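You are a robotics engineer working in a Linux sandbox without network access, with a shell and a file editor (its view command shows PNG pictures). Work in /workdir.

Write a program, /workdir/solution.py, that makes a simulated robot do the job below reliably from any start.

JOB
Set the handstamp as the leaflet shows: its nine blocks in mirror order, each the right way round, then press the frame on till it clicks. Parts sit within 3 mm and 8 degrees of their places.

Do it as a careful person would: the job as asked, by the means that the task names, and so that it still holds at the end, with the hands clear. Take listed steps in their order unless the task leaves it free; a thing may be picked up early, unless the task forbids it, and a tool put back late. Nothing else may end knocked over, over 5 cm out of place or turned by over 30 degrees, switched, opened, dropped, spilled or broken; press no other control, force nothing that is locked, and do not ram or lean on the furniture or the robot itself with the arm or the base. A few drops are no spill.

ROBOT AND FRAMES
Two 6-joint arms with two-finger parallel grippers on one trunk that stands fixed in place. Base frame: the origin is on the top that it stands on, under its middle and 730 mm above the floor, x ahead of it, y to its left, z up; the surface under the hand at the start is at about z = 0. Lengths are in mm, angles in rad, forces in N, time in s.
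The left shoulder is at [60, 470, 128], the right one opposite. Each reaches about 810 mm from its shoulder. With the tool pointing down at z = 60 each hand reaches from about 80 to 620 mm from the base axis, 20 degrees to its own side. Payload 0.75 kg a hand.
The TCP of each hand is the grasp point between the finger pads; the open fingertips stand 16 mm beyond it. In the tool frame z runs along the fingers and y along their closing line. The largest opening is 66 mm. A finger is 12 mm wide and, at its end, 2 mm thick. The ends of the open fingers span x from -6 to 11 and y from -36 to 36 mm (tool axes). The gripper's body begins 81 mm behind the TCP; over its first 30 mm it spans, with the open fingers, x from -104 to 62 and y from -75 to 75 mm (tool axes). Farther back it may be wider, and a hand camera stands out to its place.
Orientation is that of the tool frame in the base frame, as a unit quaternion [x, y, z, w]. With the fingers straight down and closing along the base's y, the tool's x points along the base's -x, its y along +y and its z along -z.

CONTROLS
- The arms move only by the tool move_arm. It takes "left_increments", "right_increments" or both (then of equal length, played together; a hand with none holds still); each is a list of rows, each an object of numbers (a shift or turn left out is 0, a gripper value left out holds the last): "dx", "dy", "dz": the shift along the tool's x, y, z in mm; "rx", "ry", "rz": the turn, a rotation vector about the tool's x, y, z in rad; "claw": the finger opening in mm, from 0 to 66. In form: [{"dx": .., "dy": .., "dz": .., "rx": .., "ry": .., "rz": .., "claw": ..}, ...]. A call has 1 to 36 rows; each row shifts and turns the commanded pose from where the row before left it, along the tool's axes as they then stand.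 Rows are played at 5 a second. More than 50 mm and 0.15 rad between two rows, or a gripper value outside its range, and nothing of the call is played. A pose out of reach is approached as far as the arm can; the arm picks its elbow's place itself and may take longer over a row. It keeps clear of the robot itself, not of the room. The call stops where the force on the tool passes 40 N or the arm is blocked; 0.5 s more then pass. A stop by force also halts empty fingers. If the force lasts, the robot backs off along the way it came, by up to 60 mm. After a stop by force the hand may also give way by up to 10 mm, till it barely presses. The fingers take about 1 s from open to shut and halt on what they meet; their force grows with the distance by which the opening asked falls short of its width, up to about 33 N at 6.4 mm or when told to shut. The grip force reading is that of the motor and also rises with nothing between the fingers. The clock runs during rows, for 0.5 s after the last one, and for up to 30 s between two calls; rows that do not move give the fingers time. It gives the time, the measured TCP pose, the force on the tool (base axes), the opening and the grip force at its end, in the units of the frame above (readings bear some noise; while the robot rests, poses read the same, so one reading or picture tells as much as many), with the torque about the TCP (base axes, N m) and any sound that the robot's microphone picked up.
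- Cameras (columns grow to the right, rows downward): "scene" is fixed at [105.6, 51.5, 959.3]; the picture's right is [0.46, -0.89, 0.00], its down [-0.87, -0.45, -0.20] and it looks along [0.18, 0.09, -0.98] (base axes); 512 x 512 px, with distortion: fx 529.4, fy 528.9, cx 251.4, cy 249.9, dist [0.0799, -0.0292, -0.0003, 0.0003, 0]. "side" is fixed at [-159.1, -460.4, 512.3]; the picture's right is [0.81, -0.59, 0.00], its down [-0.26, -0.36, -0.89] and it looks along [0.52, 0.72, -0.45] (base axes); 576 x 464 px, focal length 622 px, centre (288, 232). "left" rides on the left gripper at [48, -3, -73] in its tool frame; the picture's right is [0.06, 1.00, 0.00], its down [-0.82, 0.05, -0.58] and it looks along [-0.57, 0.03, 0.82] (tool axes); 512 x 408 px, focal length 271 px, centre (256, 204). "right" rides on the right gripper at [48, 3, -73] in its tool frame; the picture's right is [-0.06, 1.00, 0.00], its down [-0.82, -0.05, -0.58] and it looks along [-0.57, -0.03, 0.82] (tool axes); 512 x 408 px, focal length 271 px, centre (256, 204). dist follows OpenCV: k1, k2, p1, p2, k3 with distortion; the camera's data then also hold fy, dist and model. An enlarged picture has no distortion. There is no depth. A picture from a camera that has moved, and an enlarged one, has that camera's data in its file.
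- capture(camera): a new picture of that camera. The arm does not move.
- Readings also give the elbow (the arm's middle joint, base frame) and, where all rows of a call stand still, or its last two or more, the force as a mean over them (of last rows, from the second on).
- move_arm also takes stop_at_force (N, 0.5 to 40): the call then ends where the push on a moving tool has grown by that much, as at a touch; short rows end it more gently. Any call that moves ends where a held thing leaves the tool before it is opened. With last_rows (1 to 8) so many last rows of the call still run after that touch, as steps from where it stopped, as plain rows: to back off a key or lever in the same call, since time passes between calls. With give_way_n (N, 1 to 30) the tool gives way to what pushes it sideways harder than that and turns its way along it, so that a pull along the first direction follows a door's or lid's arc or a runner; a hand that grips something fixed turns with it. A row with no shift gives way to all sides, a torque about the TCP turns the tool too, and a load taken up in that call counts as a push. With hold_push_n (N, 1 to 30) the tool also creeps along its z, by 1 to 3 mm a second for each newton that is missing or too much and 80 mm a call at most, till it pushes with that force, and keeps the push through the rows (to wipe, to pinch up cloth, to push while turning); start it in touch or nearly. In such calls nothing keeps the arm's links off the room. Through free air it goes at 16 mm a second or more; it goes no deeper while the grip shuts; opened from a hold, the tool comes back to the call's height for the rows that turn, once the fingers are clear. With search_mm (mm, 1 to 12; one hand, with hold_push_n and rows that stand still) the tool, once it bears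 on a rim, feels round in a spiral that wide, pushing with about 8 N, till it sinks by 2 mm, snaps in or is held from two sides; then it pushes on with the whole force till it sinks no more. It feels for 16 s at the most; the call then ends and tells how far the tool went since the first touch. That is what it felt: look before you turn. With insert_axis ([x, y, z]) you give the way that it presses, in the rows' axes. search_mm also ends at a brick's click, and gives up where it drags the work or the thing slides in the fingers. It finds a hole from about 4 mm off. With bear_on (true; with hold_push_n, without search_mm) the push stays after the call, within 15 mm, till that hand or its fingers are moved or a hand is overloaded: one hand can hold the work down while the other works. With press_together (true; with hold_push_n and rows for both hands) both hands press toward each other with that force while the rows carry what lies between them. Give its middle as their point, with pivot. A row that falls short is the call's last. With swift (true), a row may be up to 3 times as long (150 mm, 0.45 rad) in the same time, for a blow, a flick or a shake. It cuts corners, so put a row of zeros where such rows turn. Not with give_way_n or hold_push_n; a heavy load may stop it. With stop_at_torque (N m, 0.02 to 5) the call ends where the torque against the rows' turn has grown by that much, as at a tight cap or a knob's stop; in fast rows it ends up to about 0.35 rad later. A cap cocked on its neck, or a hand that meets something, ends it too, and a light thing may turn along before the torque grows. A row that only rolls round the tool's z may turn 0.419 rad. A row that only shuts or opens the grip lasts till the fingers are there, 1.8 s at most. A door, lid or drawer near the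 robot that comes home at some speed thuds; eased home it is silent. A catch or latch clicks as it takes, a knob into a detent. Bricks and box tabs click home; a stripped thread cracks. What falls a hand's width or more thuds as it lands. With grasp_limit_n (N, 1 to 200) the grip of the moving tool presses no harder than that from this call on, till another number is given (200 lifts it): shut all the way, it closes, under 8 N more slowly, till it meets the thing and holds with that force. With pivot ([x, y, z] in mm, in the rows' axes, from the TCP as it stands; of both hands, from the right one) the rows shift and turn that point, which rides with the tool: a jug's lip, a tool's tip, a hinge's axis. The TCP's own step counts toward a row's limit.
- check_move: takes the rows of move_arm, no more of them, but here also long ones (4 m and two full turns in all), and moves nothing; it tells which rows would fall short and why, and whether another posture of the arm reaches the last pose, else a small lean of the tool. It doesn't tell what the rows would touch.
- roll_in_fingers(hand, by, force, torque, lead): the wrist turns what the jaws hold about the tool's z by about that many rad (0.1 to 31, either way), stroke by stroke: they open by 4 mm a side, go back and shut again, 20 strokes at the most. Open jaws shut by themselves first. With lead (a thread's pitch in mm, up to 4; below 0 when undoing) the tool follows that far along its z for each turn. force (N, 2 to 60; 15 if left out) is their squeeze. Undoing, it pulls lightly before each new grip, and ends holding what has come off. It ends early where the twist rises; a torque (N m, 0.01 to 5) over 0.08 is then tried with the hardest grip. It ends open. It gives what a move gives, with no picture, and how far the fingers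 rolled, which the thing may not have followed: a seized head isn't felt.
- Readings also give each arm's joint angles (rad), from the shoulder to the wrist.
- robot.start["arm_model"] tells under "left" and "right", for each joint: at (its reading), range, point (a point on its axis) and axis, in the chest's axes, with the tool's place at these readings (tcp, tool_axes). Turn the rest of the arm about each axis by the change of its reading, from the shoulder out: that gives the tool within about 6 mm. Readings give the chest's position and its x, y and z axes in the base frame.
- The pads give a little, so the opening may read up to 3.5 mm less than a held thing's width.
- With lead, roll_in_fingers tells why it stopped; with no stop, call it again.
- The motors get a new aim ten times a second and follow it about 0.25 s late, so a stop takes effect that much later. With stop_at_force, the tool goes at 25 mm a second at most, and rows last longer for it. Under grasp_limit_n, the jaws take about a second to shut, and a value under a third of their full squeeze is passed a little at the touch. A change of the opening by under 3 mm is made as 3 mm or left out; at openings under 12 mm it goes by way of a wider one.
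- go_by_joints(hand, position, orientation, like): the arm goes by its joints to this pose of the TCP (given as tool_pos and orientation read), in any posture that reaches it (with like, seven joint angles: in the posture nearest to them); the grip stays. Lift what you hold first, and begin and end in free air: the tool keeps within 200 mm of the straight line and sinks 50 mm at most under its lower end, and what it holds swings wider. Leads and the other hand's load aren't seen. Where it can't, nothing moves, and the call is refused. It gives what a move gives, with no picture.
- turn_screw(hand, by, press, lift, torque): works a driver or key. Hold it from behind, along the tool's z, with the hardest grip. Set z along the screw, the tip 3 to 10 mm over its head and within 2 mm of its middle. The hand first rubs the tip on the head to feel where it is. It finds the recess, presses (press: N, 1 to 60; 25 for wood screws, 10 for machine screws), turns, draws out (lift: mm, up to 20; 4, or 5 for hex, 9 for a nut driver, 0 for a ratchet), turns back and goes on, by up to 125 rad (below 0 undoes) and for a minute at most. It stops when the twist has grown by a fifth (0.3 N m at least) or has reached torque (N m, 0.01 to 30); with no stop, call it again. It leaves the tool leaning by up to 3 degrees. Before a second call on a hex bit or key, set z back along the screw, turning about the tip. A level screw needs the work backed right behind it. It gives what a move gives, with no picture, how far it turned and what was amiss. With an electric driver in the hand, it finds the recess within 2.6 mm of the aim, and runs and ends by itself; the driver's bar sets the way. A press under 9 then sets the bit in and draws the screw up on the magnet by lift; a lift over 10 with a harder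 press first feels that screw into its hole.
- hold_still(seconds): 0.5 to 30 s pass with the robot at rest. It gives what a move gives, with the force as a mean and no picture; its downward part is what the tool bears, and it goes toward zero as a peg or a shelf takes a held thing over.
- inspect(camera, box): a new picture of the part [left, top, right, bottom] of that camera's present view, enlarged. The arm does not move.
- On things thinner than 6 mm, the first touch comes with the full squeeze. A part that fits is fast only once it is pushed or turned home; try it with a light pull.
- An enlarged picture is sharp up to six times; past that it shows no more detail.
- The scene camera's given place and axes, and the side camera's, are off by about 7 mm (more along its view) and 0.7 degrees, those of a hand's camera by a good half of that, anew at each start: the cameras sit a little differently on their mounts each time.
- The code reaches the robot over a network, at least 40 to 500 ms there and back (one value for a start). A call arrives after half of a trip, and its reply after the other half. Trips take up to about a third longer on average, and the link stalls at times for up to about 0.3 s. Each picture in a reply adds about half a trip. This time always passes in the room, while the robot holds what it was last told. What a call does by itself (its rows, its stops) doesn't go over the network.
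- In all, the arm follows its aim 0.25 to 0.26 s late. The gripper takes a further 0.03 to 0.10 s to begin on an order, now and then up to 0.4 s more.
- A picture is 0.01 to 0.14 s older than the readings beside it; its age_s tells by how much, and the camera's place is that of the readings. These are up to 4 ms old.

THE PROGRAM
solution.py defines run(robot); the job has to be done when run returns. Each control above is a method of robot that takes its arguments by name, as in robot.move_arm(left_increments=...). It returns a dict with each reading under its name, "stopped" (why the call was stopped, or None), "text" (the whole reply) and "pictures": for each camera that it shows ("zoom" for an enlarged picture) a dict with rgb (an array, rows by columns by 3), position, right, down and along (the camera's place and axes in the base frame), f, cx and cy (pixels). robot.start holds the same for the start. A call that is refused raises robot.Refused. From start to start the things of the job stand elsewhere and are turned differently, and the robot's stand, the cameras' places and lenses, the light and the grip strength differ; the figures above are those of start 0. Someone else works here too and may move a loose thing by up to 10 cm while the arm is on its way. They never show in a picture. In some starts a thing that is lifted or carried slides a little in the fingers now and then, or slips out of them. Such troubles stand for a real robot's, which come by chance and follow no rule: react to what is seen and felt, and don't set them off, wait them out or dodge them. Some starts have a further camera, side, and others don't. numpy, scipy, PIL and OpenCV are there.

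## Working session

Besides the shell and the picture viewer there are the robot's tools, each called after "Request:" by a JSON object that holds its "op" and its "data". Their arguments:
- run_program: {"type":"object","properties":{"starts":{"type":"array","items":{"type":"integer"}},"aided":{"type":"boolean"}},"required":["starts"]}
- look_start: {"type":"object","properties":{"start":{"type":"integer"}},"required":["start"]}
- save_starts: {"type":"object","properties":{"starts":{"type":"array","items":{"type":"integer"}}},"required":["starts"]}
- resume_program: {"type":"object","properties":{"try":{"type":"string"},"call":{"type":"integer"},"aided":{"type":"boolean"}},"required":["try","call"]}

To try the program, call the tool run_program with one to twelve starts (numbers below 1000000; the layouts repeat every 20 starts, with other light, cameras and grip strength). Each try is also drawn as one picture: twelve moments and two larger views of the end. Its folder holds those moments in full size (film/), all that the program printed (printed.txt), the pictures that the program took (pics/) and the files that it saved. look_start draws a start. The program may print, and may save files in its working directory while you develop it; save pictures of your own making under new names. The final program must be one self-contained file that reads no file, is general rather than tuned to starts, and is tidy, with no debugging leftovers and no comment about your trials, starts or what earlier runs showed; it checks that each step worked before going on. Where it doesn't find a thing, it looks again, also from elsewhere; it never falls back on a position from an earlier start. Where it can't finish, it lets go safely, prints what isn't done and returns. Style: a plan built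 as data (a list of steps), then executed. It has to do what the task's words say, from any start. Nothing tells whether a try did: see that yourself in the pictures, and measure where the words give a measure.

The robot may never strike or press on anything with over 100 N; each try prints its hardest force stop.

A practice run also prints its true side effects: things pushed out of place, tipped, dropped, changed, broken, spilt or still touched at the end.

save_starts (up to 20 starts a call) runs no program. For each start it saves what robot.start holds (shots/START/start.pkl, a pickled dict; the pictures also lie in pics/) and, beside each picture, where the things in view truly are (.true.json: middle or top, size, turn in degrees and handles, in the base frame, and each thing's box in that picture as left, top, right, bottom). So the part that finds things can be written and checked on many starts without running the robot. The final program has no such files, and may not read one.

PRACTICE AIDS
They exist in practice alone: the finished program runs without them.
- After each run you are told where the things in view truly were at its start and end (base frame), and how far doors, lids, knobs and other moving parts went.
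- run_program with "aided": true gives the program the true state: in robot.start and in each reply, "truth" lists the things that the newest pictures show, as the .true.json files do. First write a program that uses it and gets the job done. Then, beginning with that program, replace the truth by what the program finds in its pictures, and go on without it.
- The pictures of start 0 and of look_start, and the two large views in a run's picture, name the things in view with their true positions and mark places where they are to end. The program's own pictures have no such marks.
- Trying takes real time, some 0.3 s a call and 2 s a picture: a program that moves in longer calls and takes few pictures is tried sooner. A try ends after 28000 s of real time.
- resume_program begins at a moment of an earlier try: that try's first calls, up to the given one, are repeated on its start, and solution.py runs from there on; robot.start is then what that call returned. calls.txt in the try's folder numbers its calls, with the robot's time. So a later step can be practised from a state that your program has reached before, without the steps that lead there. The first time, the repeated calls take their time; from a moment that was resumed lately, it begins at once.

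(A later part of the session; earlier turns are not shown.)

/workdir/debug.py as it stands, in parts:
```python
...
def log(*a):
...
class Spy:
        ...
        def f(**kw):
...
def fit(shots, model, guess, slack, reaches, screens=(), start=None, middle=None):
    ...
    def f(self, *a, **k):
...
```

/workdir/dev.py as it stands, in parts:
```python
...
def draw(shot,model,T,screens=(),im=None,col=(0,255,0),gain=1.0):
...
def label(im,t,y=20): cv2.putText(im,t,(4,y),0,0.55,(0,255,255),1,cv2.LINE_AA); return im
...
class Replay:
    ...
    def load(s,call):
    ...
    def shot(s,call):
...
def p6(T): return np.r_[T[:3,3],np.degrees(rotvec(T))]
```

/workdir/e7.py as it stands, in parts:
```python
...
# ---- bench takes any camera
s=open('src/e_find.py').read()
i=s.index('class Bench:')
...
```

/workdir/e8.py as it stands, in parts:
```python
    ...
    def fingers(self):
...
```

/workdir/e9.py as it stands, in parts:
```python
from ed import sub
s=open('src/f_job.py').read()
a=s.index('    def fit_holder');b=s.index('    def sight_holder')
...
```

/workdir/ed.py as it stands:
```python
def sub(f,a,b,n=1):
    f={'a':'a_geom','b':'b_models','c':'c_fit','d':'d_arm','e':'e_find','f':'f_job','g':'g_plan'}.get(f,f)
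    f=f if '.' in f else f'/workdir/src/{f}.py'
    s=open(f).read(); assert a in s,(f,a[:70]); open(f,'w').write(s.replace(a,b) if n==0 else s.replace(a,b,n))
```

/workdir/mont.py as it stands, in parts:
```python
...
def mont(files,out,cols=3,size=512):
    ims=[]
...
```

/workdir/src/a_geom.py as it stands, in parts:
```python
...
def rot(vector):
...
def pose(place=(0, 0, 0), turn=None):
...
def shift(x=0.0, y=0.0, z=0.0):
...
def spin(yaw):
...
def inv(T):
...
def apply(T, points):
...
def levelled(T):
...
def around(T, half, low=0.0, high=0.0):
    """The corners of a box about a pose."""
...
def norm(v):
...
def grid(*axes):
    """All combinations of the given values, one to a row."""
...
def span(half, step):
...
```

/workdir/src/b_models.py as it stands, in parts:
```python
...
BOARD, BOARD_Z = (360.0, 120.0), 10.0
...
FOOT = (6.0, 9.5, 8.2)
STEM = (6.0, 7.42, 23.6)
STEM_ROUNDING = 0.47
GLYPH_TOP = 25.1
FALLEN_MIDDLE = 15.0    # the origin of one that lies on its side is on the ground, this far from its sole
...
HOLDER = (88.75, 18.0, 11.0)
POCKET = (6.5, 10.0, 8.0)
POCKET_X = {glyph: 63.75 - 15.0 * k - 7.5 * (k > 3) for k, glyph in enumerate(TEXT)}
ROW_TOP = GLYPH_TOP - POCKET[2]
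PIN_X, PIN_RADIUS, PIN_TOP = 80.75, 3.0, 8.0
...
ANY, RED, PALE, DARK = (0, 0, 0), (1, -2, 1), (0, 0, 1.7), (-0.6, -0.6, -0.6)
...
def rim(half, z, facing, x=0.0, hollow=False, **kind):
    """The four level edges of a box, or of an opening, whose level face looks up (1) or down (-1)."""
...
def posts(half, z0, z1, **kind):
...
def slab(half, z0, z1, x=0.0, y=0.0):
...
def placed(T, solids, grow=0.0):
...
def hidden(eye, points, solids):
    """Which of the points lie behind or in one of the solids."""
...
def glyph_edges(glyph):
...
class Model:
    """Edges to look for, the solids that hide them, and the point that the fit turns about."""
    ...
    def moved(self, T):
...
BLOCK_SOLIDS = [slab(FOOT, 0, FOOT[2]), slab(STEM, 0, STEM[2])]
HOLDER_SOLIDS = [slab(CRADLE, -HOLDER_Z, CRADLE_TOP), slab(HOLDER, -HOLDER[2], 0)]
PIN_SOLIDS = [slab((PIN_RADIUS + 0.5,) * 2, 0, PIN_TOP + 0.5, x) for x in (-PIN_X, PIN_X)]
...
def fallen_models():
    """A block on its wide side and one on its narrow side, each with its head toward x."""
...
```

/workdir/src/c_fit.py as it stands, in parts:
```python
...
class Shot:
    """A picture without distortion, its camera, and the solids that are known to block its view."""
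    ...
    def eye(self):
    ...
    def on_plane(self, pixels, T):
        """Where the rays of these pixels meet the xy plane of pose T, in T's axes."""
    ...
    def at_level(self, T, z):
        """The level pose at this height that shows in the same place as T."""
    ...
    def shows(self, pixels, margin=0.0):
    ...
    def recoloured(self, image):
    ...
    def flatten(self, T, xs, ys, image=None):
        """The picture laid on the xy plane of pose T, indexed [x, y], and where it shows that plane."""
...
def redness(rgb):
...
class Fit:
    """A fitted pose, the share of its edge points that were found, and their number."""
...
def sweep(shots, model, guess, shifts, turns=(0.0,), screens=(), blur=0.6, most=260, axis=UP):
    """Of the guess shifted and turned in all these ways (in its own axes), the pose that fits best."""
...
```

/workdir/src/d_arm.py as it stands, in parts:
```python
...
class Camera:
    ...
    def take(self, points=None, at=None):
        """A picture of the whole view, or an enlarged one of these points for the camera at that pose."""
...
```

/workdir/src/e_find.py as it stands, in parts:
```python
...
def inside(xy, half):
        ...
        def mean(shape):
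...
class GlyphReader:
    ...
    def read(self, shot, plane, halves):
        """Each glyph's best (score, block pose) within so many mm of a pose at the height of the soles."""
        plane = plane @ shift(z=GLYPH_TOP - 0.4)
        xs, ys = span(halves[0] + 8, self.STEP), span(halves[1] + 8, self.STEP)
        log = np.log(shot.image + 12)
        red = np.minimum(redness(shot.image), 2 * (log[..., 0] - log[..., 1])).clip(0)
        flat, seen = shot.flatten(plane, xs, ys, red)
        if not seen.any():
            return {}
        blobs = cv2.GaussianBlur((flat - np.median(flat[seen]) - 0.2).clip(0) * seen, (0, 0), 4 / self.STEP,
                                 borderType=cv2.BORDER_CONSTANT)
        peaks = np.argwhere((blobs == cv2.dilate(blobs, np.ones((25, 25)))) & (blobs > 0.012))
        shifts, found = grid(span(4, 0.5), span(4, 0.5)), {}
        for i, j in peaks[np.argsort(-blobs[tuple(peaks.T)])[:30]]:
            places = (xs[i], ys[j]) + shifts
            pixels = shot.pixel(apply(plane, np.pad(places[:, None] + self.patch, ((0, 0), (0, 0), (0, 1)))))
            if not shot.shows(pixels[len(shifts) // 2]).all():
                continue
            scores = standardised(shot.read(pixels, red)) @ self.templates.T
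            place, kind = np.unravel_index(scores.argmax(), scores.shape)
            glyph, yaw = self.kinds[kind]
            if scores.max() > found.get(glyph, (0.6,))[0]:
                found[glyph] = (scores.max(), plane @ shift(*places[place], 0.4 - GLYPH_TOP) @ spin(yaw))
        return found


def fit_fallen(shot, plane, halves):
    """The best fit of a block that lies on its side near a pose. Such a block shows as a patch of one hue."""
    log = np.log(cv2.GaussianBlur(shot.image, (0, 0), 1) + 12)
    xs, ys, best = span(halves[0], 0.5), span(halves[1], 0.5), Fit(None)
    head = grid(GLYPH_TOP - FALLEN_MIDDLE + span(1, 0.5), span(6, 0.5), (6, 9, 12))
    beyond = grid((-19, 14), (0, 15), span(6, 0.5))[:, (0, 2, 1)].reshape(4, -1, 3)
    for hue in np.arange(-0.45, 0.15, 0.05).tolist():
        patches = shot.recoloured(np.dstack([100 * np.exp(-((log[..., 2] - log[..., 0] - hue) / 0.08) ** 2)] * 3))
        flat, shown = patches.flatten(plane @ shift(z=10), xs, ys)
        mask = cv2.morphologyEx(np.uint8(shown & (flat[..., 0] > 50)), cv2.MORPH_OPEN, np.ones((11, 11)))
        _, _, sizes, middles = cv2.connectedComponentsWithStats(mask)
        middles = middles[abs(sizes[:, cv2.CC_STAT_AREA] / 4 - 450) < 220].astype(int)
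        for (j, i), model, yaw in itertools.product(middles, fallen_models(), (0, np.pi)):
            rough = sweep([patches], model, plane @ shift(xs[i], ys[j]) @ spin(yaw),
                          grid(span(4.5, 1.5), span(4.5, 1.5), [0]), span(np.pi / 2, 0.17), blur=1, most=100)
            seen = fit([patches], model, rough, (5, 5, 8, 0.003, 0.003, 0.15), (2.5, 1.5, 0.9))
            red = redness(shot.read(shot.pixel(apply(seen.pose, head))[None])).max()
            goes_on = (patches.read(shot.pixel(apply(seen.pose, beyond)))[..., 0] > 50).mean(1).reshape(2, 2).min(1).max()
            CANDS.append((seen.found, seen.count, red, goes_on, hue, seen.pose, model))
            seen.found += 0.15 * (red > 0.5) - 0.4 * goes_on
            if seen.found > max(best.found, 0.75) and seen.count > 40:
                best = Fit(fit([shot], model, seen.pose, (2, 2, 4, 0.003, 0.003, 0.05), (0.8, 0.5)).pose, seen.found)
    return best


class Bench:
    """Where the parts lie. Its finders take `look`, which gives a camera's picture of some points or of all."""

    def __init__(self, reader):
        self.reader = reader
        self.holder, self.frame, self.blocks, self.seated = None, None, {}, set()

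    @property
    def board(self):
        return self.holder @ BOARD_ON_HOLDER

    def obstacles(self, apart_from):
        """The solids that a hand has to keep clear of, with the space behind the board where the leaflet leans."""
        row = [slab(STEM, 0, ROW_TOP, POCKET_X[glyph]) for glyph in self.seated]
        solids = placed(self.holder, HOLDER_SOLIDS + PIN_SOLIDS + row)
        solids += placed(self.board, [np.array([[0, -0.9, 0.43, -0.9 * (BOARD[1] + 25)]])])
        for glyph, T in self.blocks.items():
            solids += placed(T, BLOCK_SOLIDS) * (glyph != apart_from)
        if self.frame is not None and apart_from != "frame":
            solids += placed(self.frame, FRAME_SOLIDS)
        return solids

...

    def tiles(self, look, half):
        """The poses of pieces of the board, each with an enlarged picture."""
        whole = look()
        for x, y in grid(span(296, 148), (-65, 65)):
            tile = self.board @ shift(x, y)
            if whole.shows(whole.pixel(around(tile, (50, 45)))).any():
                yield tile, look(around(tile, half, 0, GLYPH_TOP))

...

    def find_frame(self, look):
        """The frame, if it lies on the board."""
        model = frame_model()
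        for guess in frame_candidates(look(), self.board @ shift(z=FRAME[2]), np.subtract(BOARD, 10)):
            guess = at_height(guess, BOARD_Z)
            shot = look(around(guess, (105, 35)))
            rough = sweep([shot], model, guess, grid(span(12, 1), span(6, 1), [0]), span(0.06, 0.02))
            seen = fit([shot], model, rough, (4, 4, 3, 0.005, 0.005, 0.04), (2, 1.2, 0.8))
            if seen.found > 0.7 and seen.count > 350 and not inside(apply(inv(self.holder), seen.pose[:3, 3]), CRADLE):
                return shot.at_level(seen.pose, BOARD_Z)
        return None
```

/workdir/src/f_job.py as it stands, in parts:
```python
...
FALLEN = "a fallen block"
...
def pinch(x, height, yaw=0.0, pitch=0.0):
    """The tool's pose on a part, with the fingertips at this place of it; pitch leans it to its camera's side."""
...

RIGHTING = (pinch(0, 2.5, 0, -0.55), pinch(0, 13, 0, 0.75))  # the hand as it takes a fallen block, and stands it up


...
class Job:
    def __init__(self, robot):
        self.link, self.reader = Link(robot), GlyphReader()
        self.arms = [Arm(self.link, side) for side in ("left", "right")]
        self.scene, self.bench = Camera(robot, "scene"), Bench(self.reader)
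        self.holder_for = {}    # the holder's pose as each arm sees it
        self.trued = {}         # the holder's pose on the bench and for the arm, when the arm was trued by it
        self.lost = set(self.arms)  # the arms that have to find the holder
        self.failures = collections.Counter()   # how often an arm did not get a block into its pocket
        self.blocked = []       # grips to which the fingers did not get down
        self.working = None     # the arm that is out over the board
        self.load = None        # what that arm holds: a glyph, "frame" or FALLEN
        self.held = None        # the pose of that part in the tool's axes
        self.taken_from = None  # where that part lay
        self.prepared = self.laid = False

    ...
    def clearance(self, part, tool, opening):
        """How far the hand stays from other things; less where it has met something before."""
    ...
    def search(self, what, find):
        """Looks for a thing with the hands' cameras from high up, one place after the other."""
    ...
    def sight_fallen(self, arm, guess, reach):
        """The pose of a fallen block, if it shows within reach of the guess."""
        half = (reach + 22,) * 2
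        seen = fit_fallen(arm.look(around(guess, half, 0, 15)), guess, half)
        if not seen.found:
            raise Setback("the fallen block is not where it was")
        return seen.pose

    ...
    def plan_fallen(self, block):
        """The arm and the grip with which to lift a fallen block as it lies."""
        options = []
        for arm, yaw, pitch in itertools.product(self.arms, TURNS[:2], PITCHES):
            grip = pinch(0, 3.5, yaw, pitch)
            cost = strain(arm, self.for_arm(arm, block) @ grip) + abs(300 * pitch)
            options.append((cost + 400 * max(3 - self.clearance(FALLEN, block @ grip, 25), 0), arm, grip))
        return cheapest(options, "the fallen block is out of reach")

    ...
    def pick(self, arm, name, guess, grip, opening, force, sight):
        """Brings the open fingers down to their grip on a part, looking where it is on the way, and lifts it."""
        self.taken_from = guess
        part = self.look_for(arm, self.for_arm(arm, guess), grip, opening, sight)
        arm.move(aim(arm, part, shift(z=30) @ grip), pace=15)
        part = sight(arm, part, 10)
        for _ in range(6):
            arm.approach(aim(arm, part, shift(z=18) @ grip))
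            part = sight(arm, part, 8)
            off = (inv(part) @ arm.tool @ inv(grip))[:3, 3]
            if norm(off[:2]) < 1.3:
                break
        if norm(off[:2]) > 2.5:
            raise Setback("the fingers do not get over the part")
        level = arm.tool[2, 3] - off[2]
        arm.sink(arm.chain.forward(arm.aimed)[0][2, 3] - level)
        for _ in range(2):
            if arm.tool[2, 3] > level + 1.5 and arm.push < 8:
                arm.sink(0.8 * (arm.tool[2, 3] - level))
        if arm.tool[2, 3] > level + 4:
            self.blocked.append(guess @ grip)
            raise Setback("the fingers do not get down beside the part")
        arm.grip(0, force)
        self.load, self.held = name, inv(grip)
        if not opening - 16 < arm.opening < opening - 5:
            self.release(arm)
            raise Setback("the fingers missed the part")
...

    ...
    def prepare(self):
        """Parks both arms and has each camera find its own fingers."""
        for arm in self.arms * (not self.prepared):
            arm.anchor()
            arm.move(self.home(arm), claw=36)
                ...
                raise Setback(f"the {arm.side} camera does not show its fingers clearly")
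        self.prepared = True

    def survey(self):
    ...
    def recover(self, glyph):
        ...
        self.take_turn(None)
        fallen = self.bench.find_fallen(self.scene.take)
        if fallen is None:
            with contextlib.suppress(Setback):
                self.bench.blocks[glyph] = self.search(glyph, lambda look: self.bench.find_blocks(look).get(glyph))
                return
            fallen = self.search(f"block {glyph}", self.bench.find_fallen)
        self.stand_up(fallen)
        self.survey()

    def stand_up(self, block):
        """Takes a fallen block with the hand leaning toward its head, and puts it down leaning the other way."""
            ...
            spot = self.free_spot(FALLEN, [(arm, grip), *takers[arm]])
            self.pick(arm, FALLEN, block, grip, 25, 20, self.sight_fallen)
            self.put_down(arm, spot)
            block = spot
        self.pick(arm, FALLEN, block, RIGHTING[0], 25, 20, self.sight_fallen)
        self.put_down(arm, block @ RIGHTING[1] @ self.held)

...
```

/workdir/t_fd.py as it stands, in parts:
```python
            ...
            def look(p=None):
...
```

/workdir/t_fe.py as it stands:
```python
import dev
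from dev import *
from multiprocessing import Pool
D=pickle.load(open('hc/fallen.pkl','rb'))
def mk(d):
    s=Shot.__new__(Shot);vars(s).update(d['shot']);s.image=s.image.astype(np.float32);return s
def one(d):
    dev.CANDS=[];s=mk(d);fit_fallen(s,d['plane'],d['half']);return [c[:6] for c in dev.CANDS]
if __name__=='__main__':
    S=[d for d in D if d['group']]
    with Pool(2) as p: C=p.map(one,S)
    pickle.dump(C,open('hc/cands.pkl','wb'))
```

View /workdir/v/a.png

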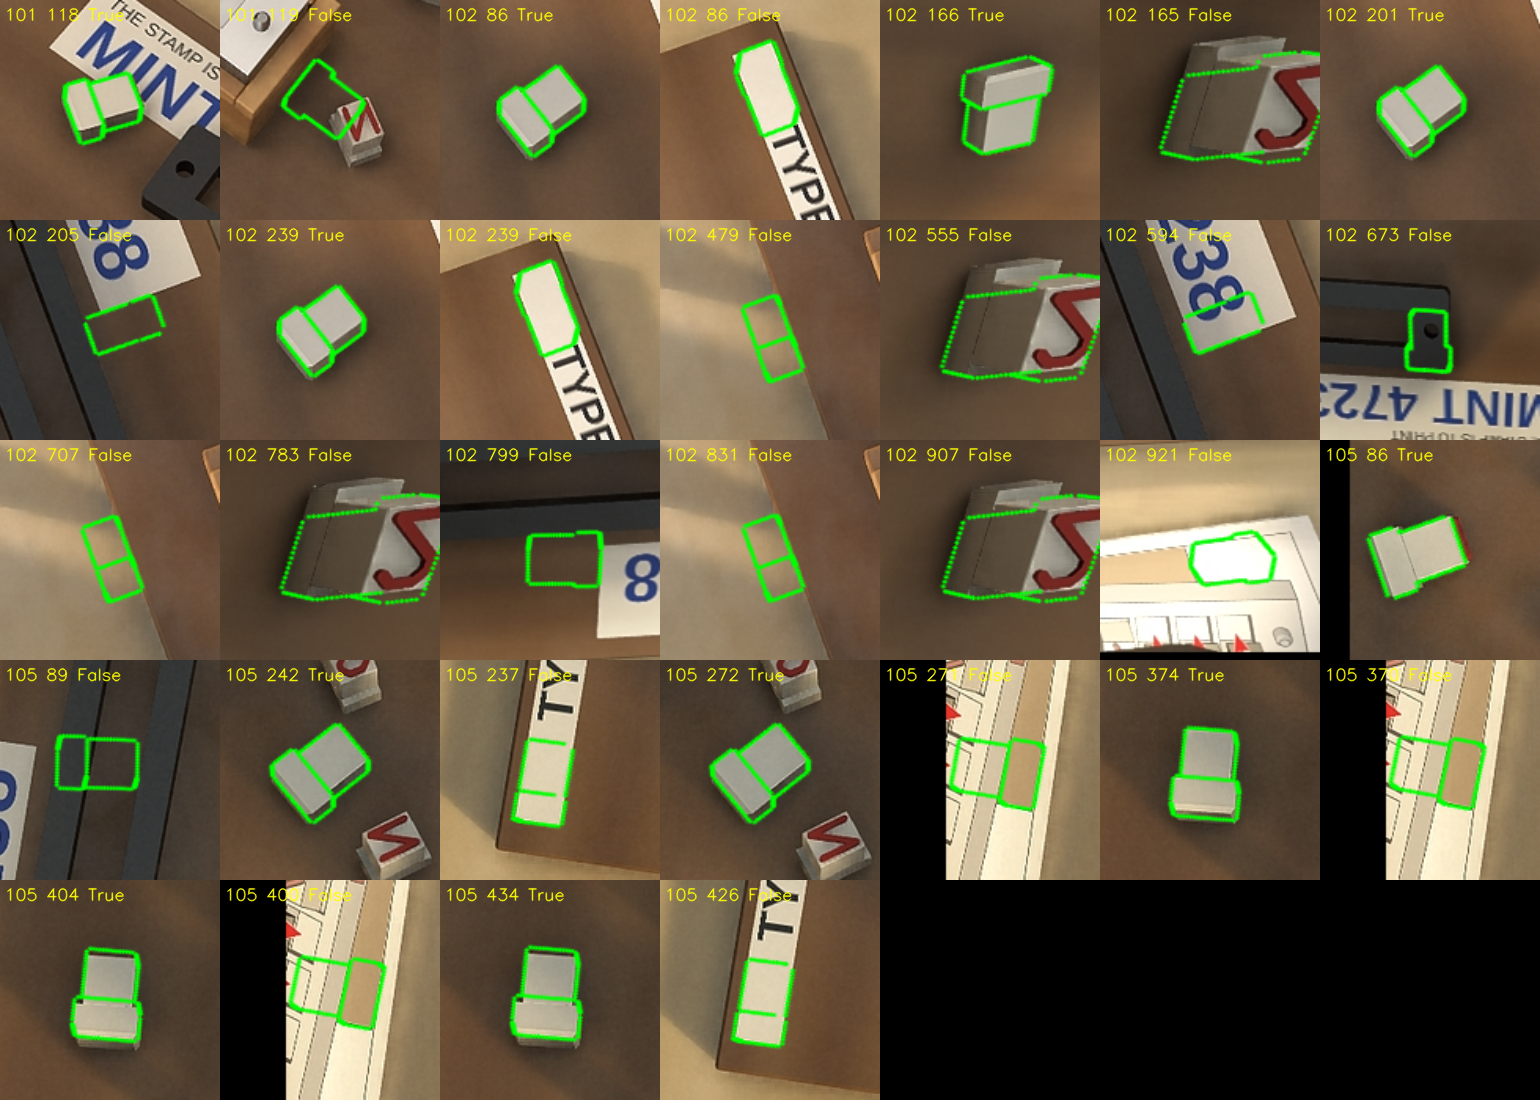

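```bash
cd /workdir && python3 - <<'EOF'
from ed import sub
sub('b','''    for yaw, tilt in ((0, 0), (np.pi / 2, np.arctan2(FOOT[1] - STEM[1], STEM[2] - FOOT[2]))):
        T = pose(turn=rot((0, np.pi / 2 + tilt, 0))) @ spin(yaw) @ shift(z=-FALLEN_MIDDLE)
        yield block_model(None, ANY).moved(shift(z=-around(T, FOOT, 0, FOOT[2])[:, 2].min()) @ T)
''','''    outline = Model([rim(FOOT, 0, -1, rounding=STEM_ROUNDING), posts(FOOT, 0, FOOT[2]), *stem_edges(ANY)],
                    BLOCK_SOLIDS, (0, 0, FALLEN_MIDDLE))
    for yaw, tilt in ((0, 0), (np.pi / 2, np.arctan2(FOOT[1] - STEM[1], STEM[2] - FOOT[2]))):
        T = pose(turn=rot((0, np.pi / 2 + tilt, 0))) @ spin(yaw) @ shift(z=-FALLEN_MIDDLE)
        yield outline.moved(shift(z=-around(T, FOOT, 0, FOOT[2])[:, 2].min()) @ T)
''')
sub('b','''def block_model(glyph, cue):
    edges = [rim(FOOT, 0, -1, cue=cue), rim(FOOT, FOOT[2], 1, cue=cue), posts(FOOT, 0, FOOT[2], cue=cue),
             rim(STEM, STEM[2], 1, cue=cue, rounding=STEM_ROUNDING),
             posts(STEM, FOOT[2], STEM[2], cue=cue, rounding=STEM_ROUNDING)]
    return Model(edges + ([glyph_edges(glyph)] if glyph else []), BLOCK_SOLIDS, (0, 0, 15))
''','''def stem_edges(cue):
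    return [rim(STEM, STEM[2], 1, cue=cue, rounding=STEM_ROUNDING),
            posts(STEM, FOOT[2], STEM[2], cue=cue, rounding=STEM_ROUNDING)]


def block_model(glyph):
    foot = [rim(FOOT, 0, -1, cue=PALE), rim(FOOT, FOOT[2], 1, cue=PALE), posts(FOOT, 0, FOOT[2], cue=PALE)]
    return Model([*foot, *stem_edges(PALE), glyph_edges(glyph)], BLOCK_SOLIDS, (0, 0, 15))
''')
sub('f','block_model(glyph, PALE)','block_model(glyph)')
sub('f','block_model(self.load, PALE)','block_model(self.load)')
sub('e','''    for hue in np.arange(-0.45, 0.15, 0.05).tolist():
        patches = shot.recoloured(np.dstack([100 * np.exp(-((log[..., 2] - log[..., 0] - hue) / 0.08) ** 2)] * 3))
''','''    pale = (5 * (log[..., 2] - np.percentile(log[..., 2], 25) - 0.2)).clip(0, 1).astype(np.float32)
    for hue in np.arange(-0.45, 0.15, 0.05).tolist():
        alike = np.exp(-((log[..., 2] - log[..., 0] - hue) / 0.08) ** 2)
        patches = shot.recoloured(np.dstack([100 * pale * alike] * 3))
''')
EOF
time OMP_NUM_THREADS=1 python3 t_fe.py;OMP_NUM_THREADS=1 python3 t_fg.py | grep -v "^(" | awk '{printf "%s%s", $0, ($1=="True"?"  |":"\n")}'
```

```text
     True 1.26 c118 f0.56 F0.55 n54 r0.89 g0.00 h-0.25 [411. -16.   9. -34.]  |     False 0.83 c120 f0.61 F0.41 n59 r0.35 g0.48 h-0.25 [ 438. -132.   14.   90.]
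     True 1.39 c86 f0.59 F0.65 n56 r0.81 g0.00 h-0.10 [351. 308.  -1.  17.]  |     False 1.10 c86 f0.58 F0.54 n55 r0.01 g0.04 h-0.20 [401. 382.   9.  90.]
     True 1.33 c166 f0.54 F0.79 n51 r0.40 g0.00 h-0.15 [322. 289.  21.  18.]  |     False 0.97 c166 f0.54 F0.54 n52 r-0.03 g0.28 h-0.20 [380. 302.   5. -91.]
     True 1.40 c201 f0.59 F0.66 n56 r0.82 g0.00 h-0.10 [352. 308.  -2.  17.]  |     False 1.10 c201 f0.58 F0.54 n55 r0.00 g0.04 h-0.20 [401. 383.   8.  90.]
     True 1.39 c239 f0.59 F0.65 n56 r0.81 g0.00 h-0.10 [352. 308.  -2.  17.]  |     False 1.10 c239 f0.57 F0.55 n54 r0.00 g0.04 h-0.20 [401. 382.   9.  90.]
     False 1.11 c476 f0.57 F0.56 n54 r-0.00 g0.04 h-0.20 [401. 383.   8.  90.]
     False 0.88 c558 f0.48 F0.44 n46 r-0.05 g0.12 h-0.25 [360. 102.  19.  -3.]
     False 1.15 c594 f0.59 F0.58 n57 r0.02 g0.08 h-0.10 [375. -29.   8. -90.]
     False 1.02 c670 f0.52 F0.53 n50 r-0.03 g0.08 h-0.20 [381. 303.   3. -91.]
     False 1.12 c704 f0.59 F0.55 n56 r0.01 g0.04 h-0.20 [401. 382.   8.  90.]
     False 1.01 c784 f0.52 F0.52 n50 r-0.01 g0.08 h-0.20 [380. 302.   5. -91.]
     False 1.02 c797 f0.56 F0.46 n54 r0.00 g0.00 h0.05 [437. 136.   6. -79.]
     False 1.13 c828 f0.59 F0.56 n56 r0.00 g0.04 h-0.20 [401. 383.   8.  90.]
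     False 0.92 c908 f0.48 F0.49 n46 r-0.03 g0.12 h-0.20 [379. 300.   8. -95.]
     False 1.03 c923 f0.47 F0.56 n45 r0.01 g0.00 h0.05 [450. 149. -12. -75.]
     True 2.07 c84 f0.97 F0.95 n72 r0.80 g0.00 h-0.20 [ 284.  236.   40. -151.]  |     False 1.27 c85 f0.87 F0.78 n73 r-0.06 g0.96 h-0.25 [366. 359.  12. -88.]
     True 1.67 c242 f0.68 F0.83 n65 r0.60 g0.00 h-0.10 [ 230. -172.    8. -132.]  |     False 1.28 c237 f0.87 F0.79 n72 r-0.05 g0.96 h-0.25 [366. 358.  13. -88.]
     True 1.62 c272 f0.65 F0.82 n62 r0.61 g0.00 h-0.10 [ 230. -173.    7. -132.]  |     False 1.25 c267 f0.83 F0.80 n70 r-0.07 g0.96 h-0.25 [366. 358.  13. -88.]
     True 1.28 c374 f0.71 F0.58 n65 r0.19 g0.00 h-0.15 [ 331. -234.   10.  -88.]  |     False 1.23 c366 f0.82 F0.79 n70 r-0.07 g0.96 h-0.25 [366. 358.  15. -88.]
     True 1.27 c404 f0.71 F0.57 n65 r0.24 g0.00 h-0.15 [ 331. -234.    9.  -88.]  |     False 1.29 c396 f0.85 F0.83 n71 r-0.05 g0.96 h-0.25 [366. 359.  13. -88.]
     True 1.27 c434 f0.72 F0.55 n66 r0.26 g0.00 h-0.15 [ 331. -234.    9.  -88.]  |     False 1.29 c426 f0.85 F0.83 n71 r-0.05 g0.96 h-0.25 [366. 358.  13. -88.]
real	0m58.113s
user	1m53.994s
sys	0m0.522s
```

View /workdir/v/a.png

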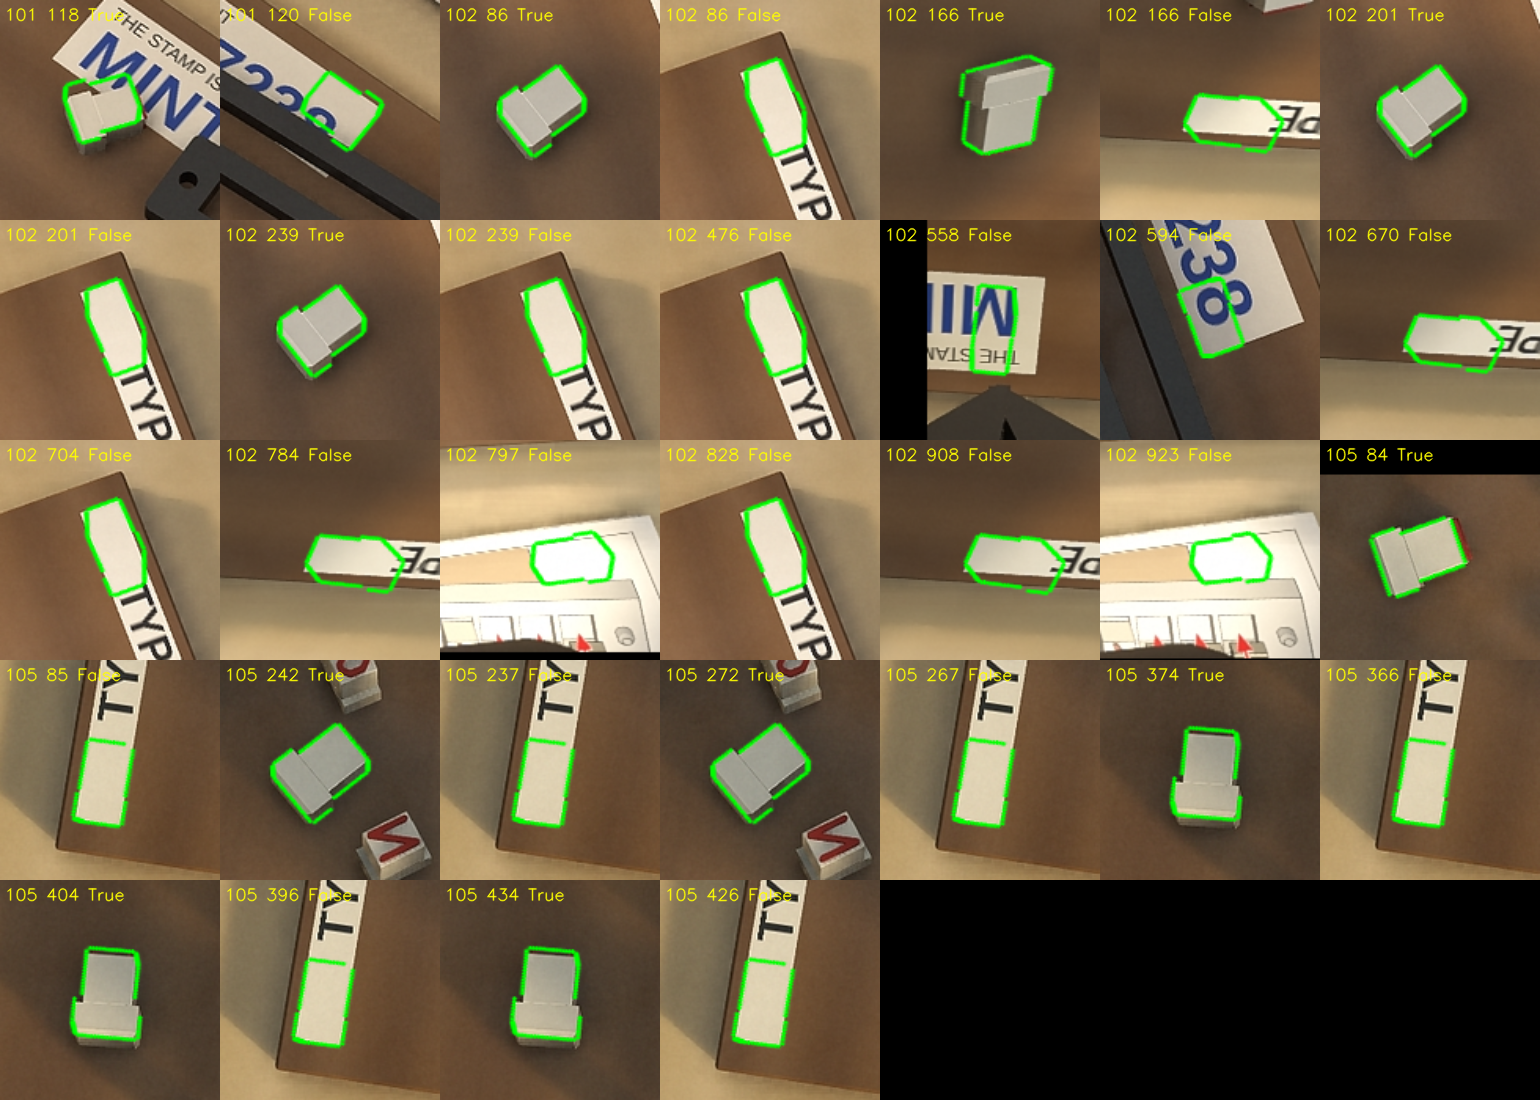

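```bash
cd /workdir && python3 - <<'EOF'
from ed import sub
import re
s=open('src/e_find.py').read()
a=s.index('def fit_fallen');b=s.index('class Bench')
s=s[:a]+'''def peaks_of(image, apart, least, most):
    """The places of the image's highest peaks."""
    peaks = np.argwhere((image == cv2.dilate(image, np.ones((apart, apart)))) & (image > least))
    return peaks[np.argsort(-image[tuple(peaks.T)])[:most]]


def fit_fallen(shot, guess, reach):
    """The best fit of a block that lies on its side within reach of the guess. It shows as a pale patch of one hue."""
    log = np.log(cv2.GaussianBlur(shot.image, (0, 0), 1) + 12)
    pale = (5 * (log[..., 2] - float(np.percentile(log[..., 2], 25)) - 0.2)).clip(0, 1)
    head = grid(GLYPH_TOP - FALLEN_MIDDLE + span(1, 0.5), span(6, 0.5), (6, 9, 12))
    steps, best = span(reach + 20, 0.5), Fit(None)
    for hue in np.arange(-0.45, 0.15, 0.05).tolist():
        alike = np.exp(-((log[..., 2] - log[..., 0] - hue) / 0.08) ** 2)
        patches = shot.recoloured(np.dstack([100 * pale * alike] * 3))
        flat, shown = patches.flatten(guess @ shift(z=10), steps, steps)
        mask = cv2.morphologyEx(np.uint8(shown & (flat[..., 0] > 50)), cv2.MORPH_OPEN, np.ones((11, 11)))
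        _, _, sizes, middles = cv2.connectedComponentsWithStats(mask)
        middles = middles[abs(sizes[:, cv2.CC_STAT_AREA] / 4 - 450) < 220].astype(int)
        for (j, i), model, yaw in itertools.product(middles, fallen_models(), (0, np.pi)):
            rough = sweep([patches], model, guess @ shift(steps[i], steps[j]) @ spin(yaw),
                          grid(span(4.5, 1.5), span(4.5, 1.5), [0]), span(np.pi / 2, 0.17), blur=1, most=100)
            by_hue = fit([patches], model, rough, (5, 5, 6, 0.003, 0.003, 0.15), (2.5, 1.5, 0.9))
            seen = fit([shot], model, rough, (5, 5, 6, 0.003, 0.003, 0.15), (1.5, 0.8, 0.5), start=by_hue.pose)
            red = redness(shot.read(shot.pixel(apply(seen.pose, head))[None])).max() > 0.5
            seen.found = (by_hue.found + seen.found) / 2 + 0.1 * red
            if seen.found > max(best.found, 0.5) and seen.count > 35 and norm((seen.pose - guess)[:2, 3]) < reach:
                best = seen
    return best


'''+s[b:]
open('src/e_find.py','w').write(s)
sub('e','''        peaks = np.argwhere((blobs == cv2.dilate(blobs, np.ones((25, 25)))) & (blobs > 0.012))
        shifts, found = grid(span(4, 0.5), span(4, 0.5)), {}
        for i, j in peaks[np.argsort(-blobs[tuple(peaks.T)])[:30]]:
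''','''        shifts, found = grid(span(4, 0.5), span(4, 0.5)), {}
        for i, j in peaks_of(blobs, 25, 0.012, 30):
''')
s=open('src/e_find.py').read()
a=s.index('    def tiles(');b=s.index('    def find_frame')
s=s[:a]+'''    def in_row(self, shot, T):
        """Whether this block's top shows where that of a block in the row would."""
        top = shot.pixel(apply(T, (0, 0, GLYPH_TOP)))
        return inside(shot.on_plane(top, self.holder @ shift(z=ROW_TOP)), (PIN_X, POCKET[1] + 2))

    def read_row(self, look):
        soles = self.holder @ shift(z=-POCKET[2])
        shot = look(around(soles, (95, 25), 0, GLYPH_TOP))
        return {glyph: T for glyph, (_, T) in self.reader.read(shot, soles, HOLDER).items() if self.in_row(shot, T)}

    def find_blocks(self, look):
        """The upright blocks on the holder and, piece by piece, on the board."""
        found, half, whole = {}, (84, 76), look()
        for x, y in grid(span(296, 148), (-65, 65)):
            tile = self.board @ shift(x, y)
            if not whole.shows(whole.pixel(around(tile, (50, 45)))).any():
                continue
            shot = look(around(tile, half, 0, GLYPH_TOP))
            for glyph, (score, T) in self.reader.read(shot, tile, half).items():
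                if score > found.get(glyph, (0,))[0] and not self.in_row(shot, T):
                    found[glyph] = (score, T)
        return {**self.read_row(look), **{glyph: T for glyph, (_, T) in found.items()}}

    def find_fallen(self, look, before):
        """A block on its side. It is sought where the view differs from an earlier one and no block stands."""
        now, best, block = look(), Fit(None), None
        change = abs(np.log(now.image + 12) - np.log(before.image + 12)).mean(-1)
        upright = placed(np.eye(4), self.upright(None), 2)
        for pixel in peaks_of(cv2.GaussianBlur(change, (0, 0), 3), 11, 0.08, 40)[:, ::-1]:
            plane = self.holder if inside(now.on_plane(pixel, self.holder @ shift(z=6)), HOLDER) else self.board
            guess = plane @ shift(*now.on_plane(pixel, plane @ shift(z=6))[:2])
            on_board = inside(apply(inv(self.board), guess[:3, 3]), BOARD)
            if on_board and not hidden(now.eye, apply(guess, [(0, 0, 6)]), upright)[0]:
                shot = look(around(guess, (40, 40)))
                seen = fit_fallen(shot, guess, 15)
                if seen.found > best.found:
                    best, block = seen, shot.at_level(seen.pose, plane[2, 3])
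        return block

'''+s[b:]
open('src/e_find.py','w').write(s)
sub('e','''    def obstacles(self, apart_from):
        """The solids that a hand has to keep clear of, with the space behind the board where the leaflet leans."""
        row = [slab(STEM, 0, ROW_TOP, POCKET_X[glyph]) for glyph in self.seated]
        solids = placed(self.holder, HOLDER_SOLIDS + PIN_SOLIDS + row)
        solids += placed(self.board, [np.array([[0, -0.9, 0.43, -0.9 * (BOARD[1] + 25)]])])
        for glyph, T in self.blocks.items():
            solids += placed(T, BLOCK_SOLIDS) * (glyph != apart_from)
''','''    def upright(self, apart_from):
        """The solids of the blocks that stand in the holder and on the board."""
        solids = placed(self.holder, [slab(STEM, 0, ROW_TOP, POCKET_X[glyph]) for glyph in self.seated])
        for glyph, T in self.blocks.items():
            solids += placed(T, BLOCK_SOLIDS) * (glyph != apart_from)
        return solids

    def obstacles(self, apart_from):
        """The solids that a hand has to keep clear of, with the space behind the board where the leaflet leans."""
        solids = self.upright(apart_from) + placed(self.holder, HOLDER_SOLIDS + PIN_SOLIDS)
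        solids += placed(self.board, [np.array([[0, -0.9, 0.43, -0.9 * (BOARD[1] + 25)]])])
''')
sub('f','''        half = (reach + 22,) * 2
        seen = fit_fallen(arm.look(around(guess, half, 0, 15)), guess, half)
''','''        seen = fit_fallen(arm.look(around(guess, (reach + 22,) * 2, 0, 15)), levelled(guess), reach + 3)
''')
sub('f','''        fallen = self.bench.find_fallen(self.scene.take)
        if fallen is None:
            with contextlib.suppress(Setback):
                self.bench.blocks[glyph] = self.search(glyph, lambda look: self.bench.find_blocks(look).get(glyph))
                return
            fallen = self.search(f"block {glyph}", self.bench.find_fallen)
        self.stand_up(fallen)
        self.survey()
''','''        fallen = self.bench.find_fallen(self.scene.take, self.first_view)
        if fallen is None:
            block = self.search(f"block {glyph}", lambda look: self.bench.find_blocks(look).get(glyph))
            self.bench.blocks[glyph] = block
        else:
            self.stand_up(fallen)
            self.survey()
''')
sub('f','''        """Parks both arms and has each camera find its own fingers."""
        for arm in self.arms * (not self.prepared):
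''','''        """Parks both arms, has each camera find its own fingers, and keeps a picture of the untouched bench."""
        if self.first_view is not None:
            return
        for arm in self.arms:
''')
sub('f','''        self.prepared = True
''','''        self.first_view = self.scene.take()
''')
s=open('src/f_job.py').read()
a=s.index("        self.holder_for = {}");b=s.index("    @property\n    def clicked")
s=s[:a]+'''        self.first_view = None                  # the scene before anything was touched
        self.holder_for = {}                    # the holder's pose as each arm sees it
        self.trued = {}                         # its pose on the bench and for the arm, when the arm was trued by it
        self.lost = set(self.arms)              # the arms that have to find the holder
        self.failures = collections.Counter()   # how often an arm has failed at a part
        self.blocked = []                       # grips to which the fingers did not get down
        self.working = None                     # the arm that is out over the board
        self.load = None                        # what that arm holds: a glyph, "frame" or FALLEN
        self.held = None                        # the pose of that part in the tool's axes
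        self.taken_from = None                  # where that part lay
        self.laid = False                       # whether the frame lies on the holder

'''+s[b:]
open('src/f_job.py','w').write(s)
sub('f','''RIGHTING = (pinch(0, 2.5, 0, -0.55), pinch(0, 13, 0, 0.75))  # the hand as it takes a fallen block, and stands it up
''','''# The hand as it takes a fallen block, and as it stands it up.
RIGHTING = (pinch(1.5, 2.5, 0, -0.55), pinch(0, 14, 0, 0.8))
''')
sub('f','grip = pinch(0, 3.5, yaw, pitch)','grip = pinch(1.5, 3.5, yaw, pitch)')
sub('f','self.clearance(FALLEN, block @ grip, 25)','self.clearance(FALLEN, block @ grip, 24)')
sub('f','self.pick(arm, FALLEN, block, grip, 25, 20,','self.pick(arm, FALLEN, block, grip, 24, 20,')
sub('f','self.pick(arm, FALLEN, block, RIGHTING[0], 25, 20,','self.pick(arm, FALLEN, block, RIGHTING[0], 24, 20,')
sub('f','arm.opening < opening - 5:','arm.opening < opening - 7:')
EOF
grep -n "prepared\|over_holder\|\.tiles" src/*.py debug.py hooks.py t_plan.py; cat ed.py; grep -h " grip 0 " runs/027*/log.txt | awk '{print $5,$6}' | sort | uniq -c
```

```text
def sub(f,a,b,n=1):
    f={'a':'a_geom','b':'b_models','c':'c_fit','d':'d_arm','e':'e_find','f':'f_job','g':'g_plan'}.get(f,f)
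    f=f if '.' in f else f'/workdir/src/{f}.py'
    s=open(f).read(); assert a in s,(f,a[:70]); open(f,'w').write(s.replace(a,b) if n==0 else s.replace(a,b,n))
      2 20 (11.1,
      1 20 (11.2,
     29 20 (13.8,
     57 20 (13.9,
     27 20 (14.0,
      2 200 (34.7,
      5 200 (34.8,
      6 200 (34.9,
      1 200 (35.1,
```

```bash
cd /workdir && cat > t_fh.py <<'EOF'
from dev import *
import time,re
D=pickle.load(open('hc/fallen.pkl','rb'));ims=[]
def mk(d):
    s=Shot.__new__(Shot);vars(s).update(d['shot']);s.image=s.image.astype(np.float32);return s
for run in ('101','102','105'):
    RP=Replay('028_start'+run);R=RP.R
    wholes=[i for i,(n,kw,r) in enumerate(R) if n=='inspect' and kw['camera']=='scene' and kw['box'][2]-kw['box'][0]>500]
    states=sorted(int(f[-8:-4]) for f in glob.glob(RP.dir+'/state*.pkl'))
    for g in sorted({d['group'] for d in D if d['run']==run and d['group'] and d['cam']=='scene'}):
        ds=[d for d in D if d['run']==run and d['group']==g];shots=[mk(d) for d in ds]
        RP.load(max(s for s in states if s<=g));n=[0]
        def look(p=None):
            if p is None: return RP.shot(min(w for w in wholes if w>g))[0]
            n[0]+=1
            return min(shots,key=lambda s:norm(s.pixel(p.mean(0))-s.size/2))
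        t=time.time();T=RP.job.bench.find_fallen(look,RP.shot(wholes[0])[0])
        print(run,g,n,None if T is None else p6(T)[[0,1,2,5]].round(),ds[0]['truth'],'%.1fs'%(time.time()-t),flush=True)
EOF
OMP_NUM_THREADS=1 python3 t_fh.py
cat > t_fi.py <<'EOF'
from dev import *
import time,re
D=pickle.load(open('hc/fallen.pkl','rb'));ims=[];M=list(fallen_models())
def mk(d):
    s=Shot.__new__(Shot);vars(s).update(d['shot']);s.image=s.image.astype(np.float32);return s
for d in D:
    if d['group'] or 'tip [' not in d['log']: continue
    v=np.array(re.search(r'tip \[(.*?)\]',d['log']).group(1).split(),float)
    if norm(v[:2])>70 or (d['run'],d['call']) in (('105',247),('105',376),('105',406),('105',436)) or d['run']=='102' and d['call']>600: continue
    T=d['tool']@inv(pinch(0,0))@inv(pose(v[:3],rot(np.radians(v[3:]))))
    s=mk(d);t=time.time();F=fit_fallen(s,levelled(T)@shift(2,-2,1),11)
    print(d['run'],d['call'],'%.2f/%d'%(F.found,F.count),p6(inv(T)@F.pose) if F.found else '','%.1fs'%(time.time()-t))
    if F.found: ims.append(label(draw(s,max(M,key=lambda m:fit([s],m,F.pose,(.01,)*3+(.001,)*3,(0.5,)).found),F.pose),'%s %d %.2f'%(d['run'],d['call'],F.found)))
mont(ims,'v/a.png',7,230)
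EOF
OMP_NUM_THREADS=1 python3 t_fi.py
```

```text
101 110 [3] [411. -15.  10. -34.] {'M': array([395., -13.,  16.])} 1.1s
102 82 [2] [350. 303.  10.  17.] {'M': array([333., 295.,  16.])} 0.5s
102 197 [2] [350. 303.  10.  17.] {'M': array([333., 295.,  16.])} 0.6s
102 235 [2] [350. 303.  10.  17.] {'M': array([333., 295.,  16.])} 0.5s
102 472 [11] [230. -36.  60.   0.] {'N': array([105.,  14.,   9.])} 1.3s
102 586 [11] None {'N': array([105.,  14.,   9.])} 1.1s
102 700 [11] [230. -38.  60.  -0.] {'N': array([105.,  14.,   9.])} 1.0s
102 824 [11] [230. -36.  60.   0.] {'N': array([105.,  14.,   9.])} 1.1s
105 81 [2] [ 287.  236.   10. -152.] {'M': array([307., 252.,  16.])} 0.3s
105 233 [5] [ 230. -172.   10. -133.] {'I': array([ 249., -152.,   16.])} 0.7s
105 263 [6] [ 230. -172.   10. -133.] {'I': array([ 249., -152.,   16.])} 0.8s
105 362 [5] [ 331. -234.   10.  -87.] {'I': array([ 346., -212.,   16.])} 0.6s
105 392 [6] [ 331. -234.   10.  -87.] {'I': array([ 346., -212.,   16.])} 0.7s
105 422 [6] [ 331. -234.   10.  -87.] {'I': array([ 346., -212.,   16.])} 0.7s
101 124 0.92/79 [ 0.83  0.18  0.41  0.92 -6.6  -0.52] 0.6s
101 126 1.04/93 [ 0.3   0.    0.57  0.01 -6.44  0.07] 0.8s
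101 131 1.05/94 [ 0.47  0.06  0.76  0.4  -7.04 -0.21] 0.8s
101 152 0.97/84 [ 0.2  -0.03  0.69  0.23 -0.54 -0.07] 0.4s
101 154 1.09/73 [ 0.16 -0.1  -0.23 -0.51 -1.65 -0.19] 0.9s
101 158 1.09/73 [ 0.52 -0.15 -0.14 -0.92 -4.29 -0.01] 1.1s
102 211 1.09/96 [-0.15 -0.11  0.16 -0.5   0.98  0.09] 0.4s
102 213 0.90/80 [ 1.36 -0.55 -0.73 -2.8  -3.8   0.04] 0.4s
102 217 0.00/0  0.0s
102 249 1.09/96 [-0.15  0.1  -0.04  0.45  1.45  0.09] 0.4s
102 251 0.90/79 [ 0.45 -0.17 -0.17 -0.89 -2.73 -0.07] 0.6s
102 254 0.96/98 [ 1.63 -0.43 -0.27 -2.25 -5.54 -0.11] 0.6s
102 257 0.94/78 [ 3.75 -0.09 -3.76 -2.23 -6.82 -0.79] 0.9s
102 274 0.95/95 [-1.05 -0.13 -2.2  -0.83 -0.3   0.41] 0.4s
102 276 1.02/62 [ 0.23  0.46 -0.65  0.41 -1.8  -1.6 ] 0.4s
102 279 1.00/60 [ 0.25  0.67 -1.65  1.82 -3.52 -0.29] 0.4s
105 95 1.10/101 [-0.17 -0.1   0.6  -0.93  0.18  0.07] 0.4s
105 97 0.94/82 [ 0.01  0.02  0.63  0.17 -3.24 -0.01] 0.4s
105 100 0.96/88 [ 1.39 -0.    0.92 -0.06 -7.88  0.14] 0.4s
105 103 1.10/95 [ 1.91  0.17  0.22  0.82 -9.38 -0.1 ] 0.4s
105 121 0.93/79 [-1.64 -0.36 -3.59 -1.91 -0.27  0.64] 0.4s
105 123 1.05/67 [-0.35 -0.5   0.5  -2.59  2.91  0.54] 0.4s
105 126 1.00/59 [-0.78 -0.46 -2.51 -2.39  1.07  1.43] 0.4s
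105 129 1.00/60 [ 0.11 -0.54  0.   -2.49 -1.33  1.3 ] 0.4s
105 277 0.90/81 [-0.14  0.44 -0.15  2.17 -0.3   0.1 ] 0.4s
105 279 0.99/93 [ 0.3   0.47  0.84  3.3  -0.43 -0.82] 0.2s
105 282 1.00/86 [ 0.09  0.63  0.42  3.38  0.14 -0.34] 0.6s
105 285 1.00/92 [ 0.12  0.6   0.61  3.34  1.14 -0.91] 0.6s
105 288 0.99/91 [-0.85  0.63 -0.74  3.21  1.87 -0.39] 0.6s
105 306 0.92/89 [ 0.21  0.05  0.74  0.47 -0.27 -0.07] 0.6s
105 308 1.02/63 [ 0.04  0.    0.83 -0.36 -0.34  0.83] 0.7s
105 311 1.01/61 [-0.49  0.19  0.19  1.04  3.3  -0.52] 0.8s
105 314 1.01/63 [-0.92  0.15  0.98  0.33  7.87 -0.89] 0.8s
105 317 1.03/65 [-1.49 -0.27 -0.68 -0.13  6.9  -0.77] 0.8s
105 320 1.01/64 [-1.52 -0.23  0.75 -1.73 11.06  0.7 ] 1.0s
105 323 0.98/58 [-2.09  0.02 -0.92 -1.23 10.78  1.51] 0.6s
105 326 0.97/56 [-2.19 -0.3   0.83 -1.12 14.17  0.88] 0.6s
```

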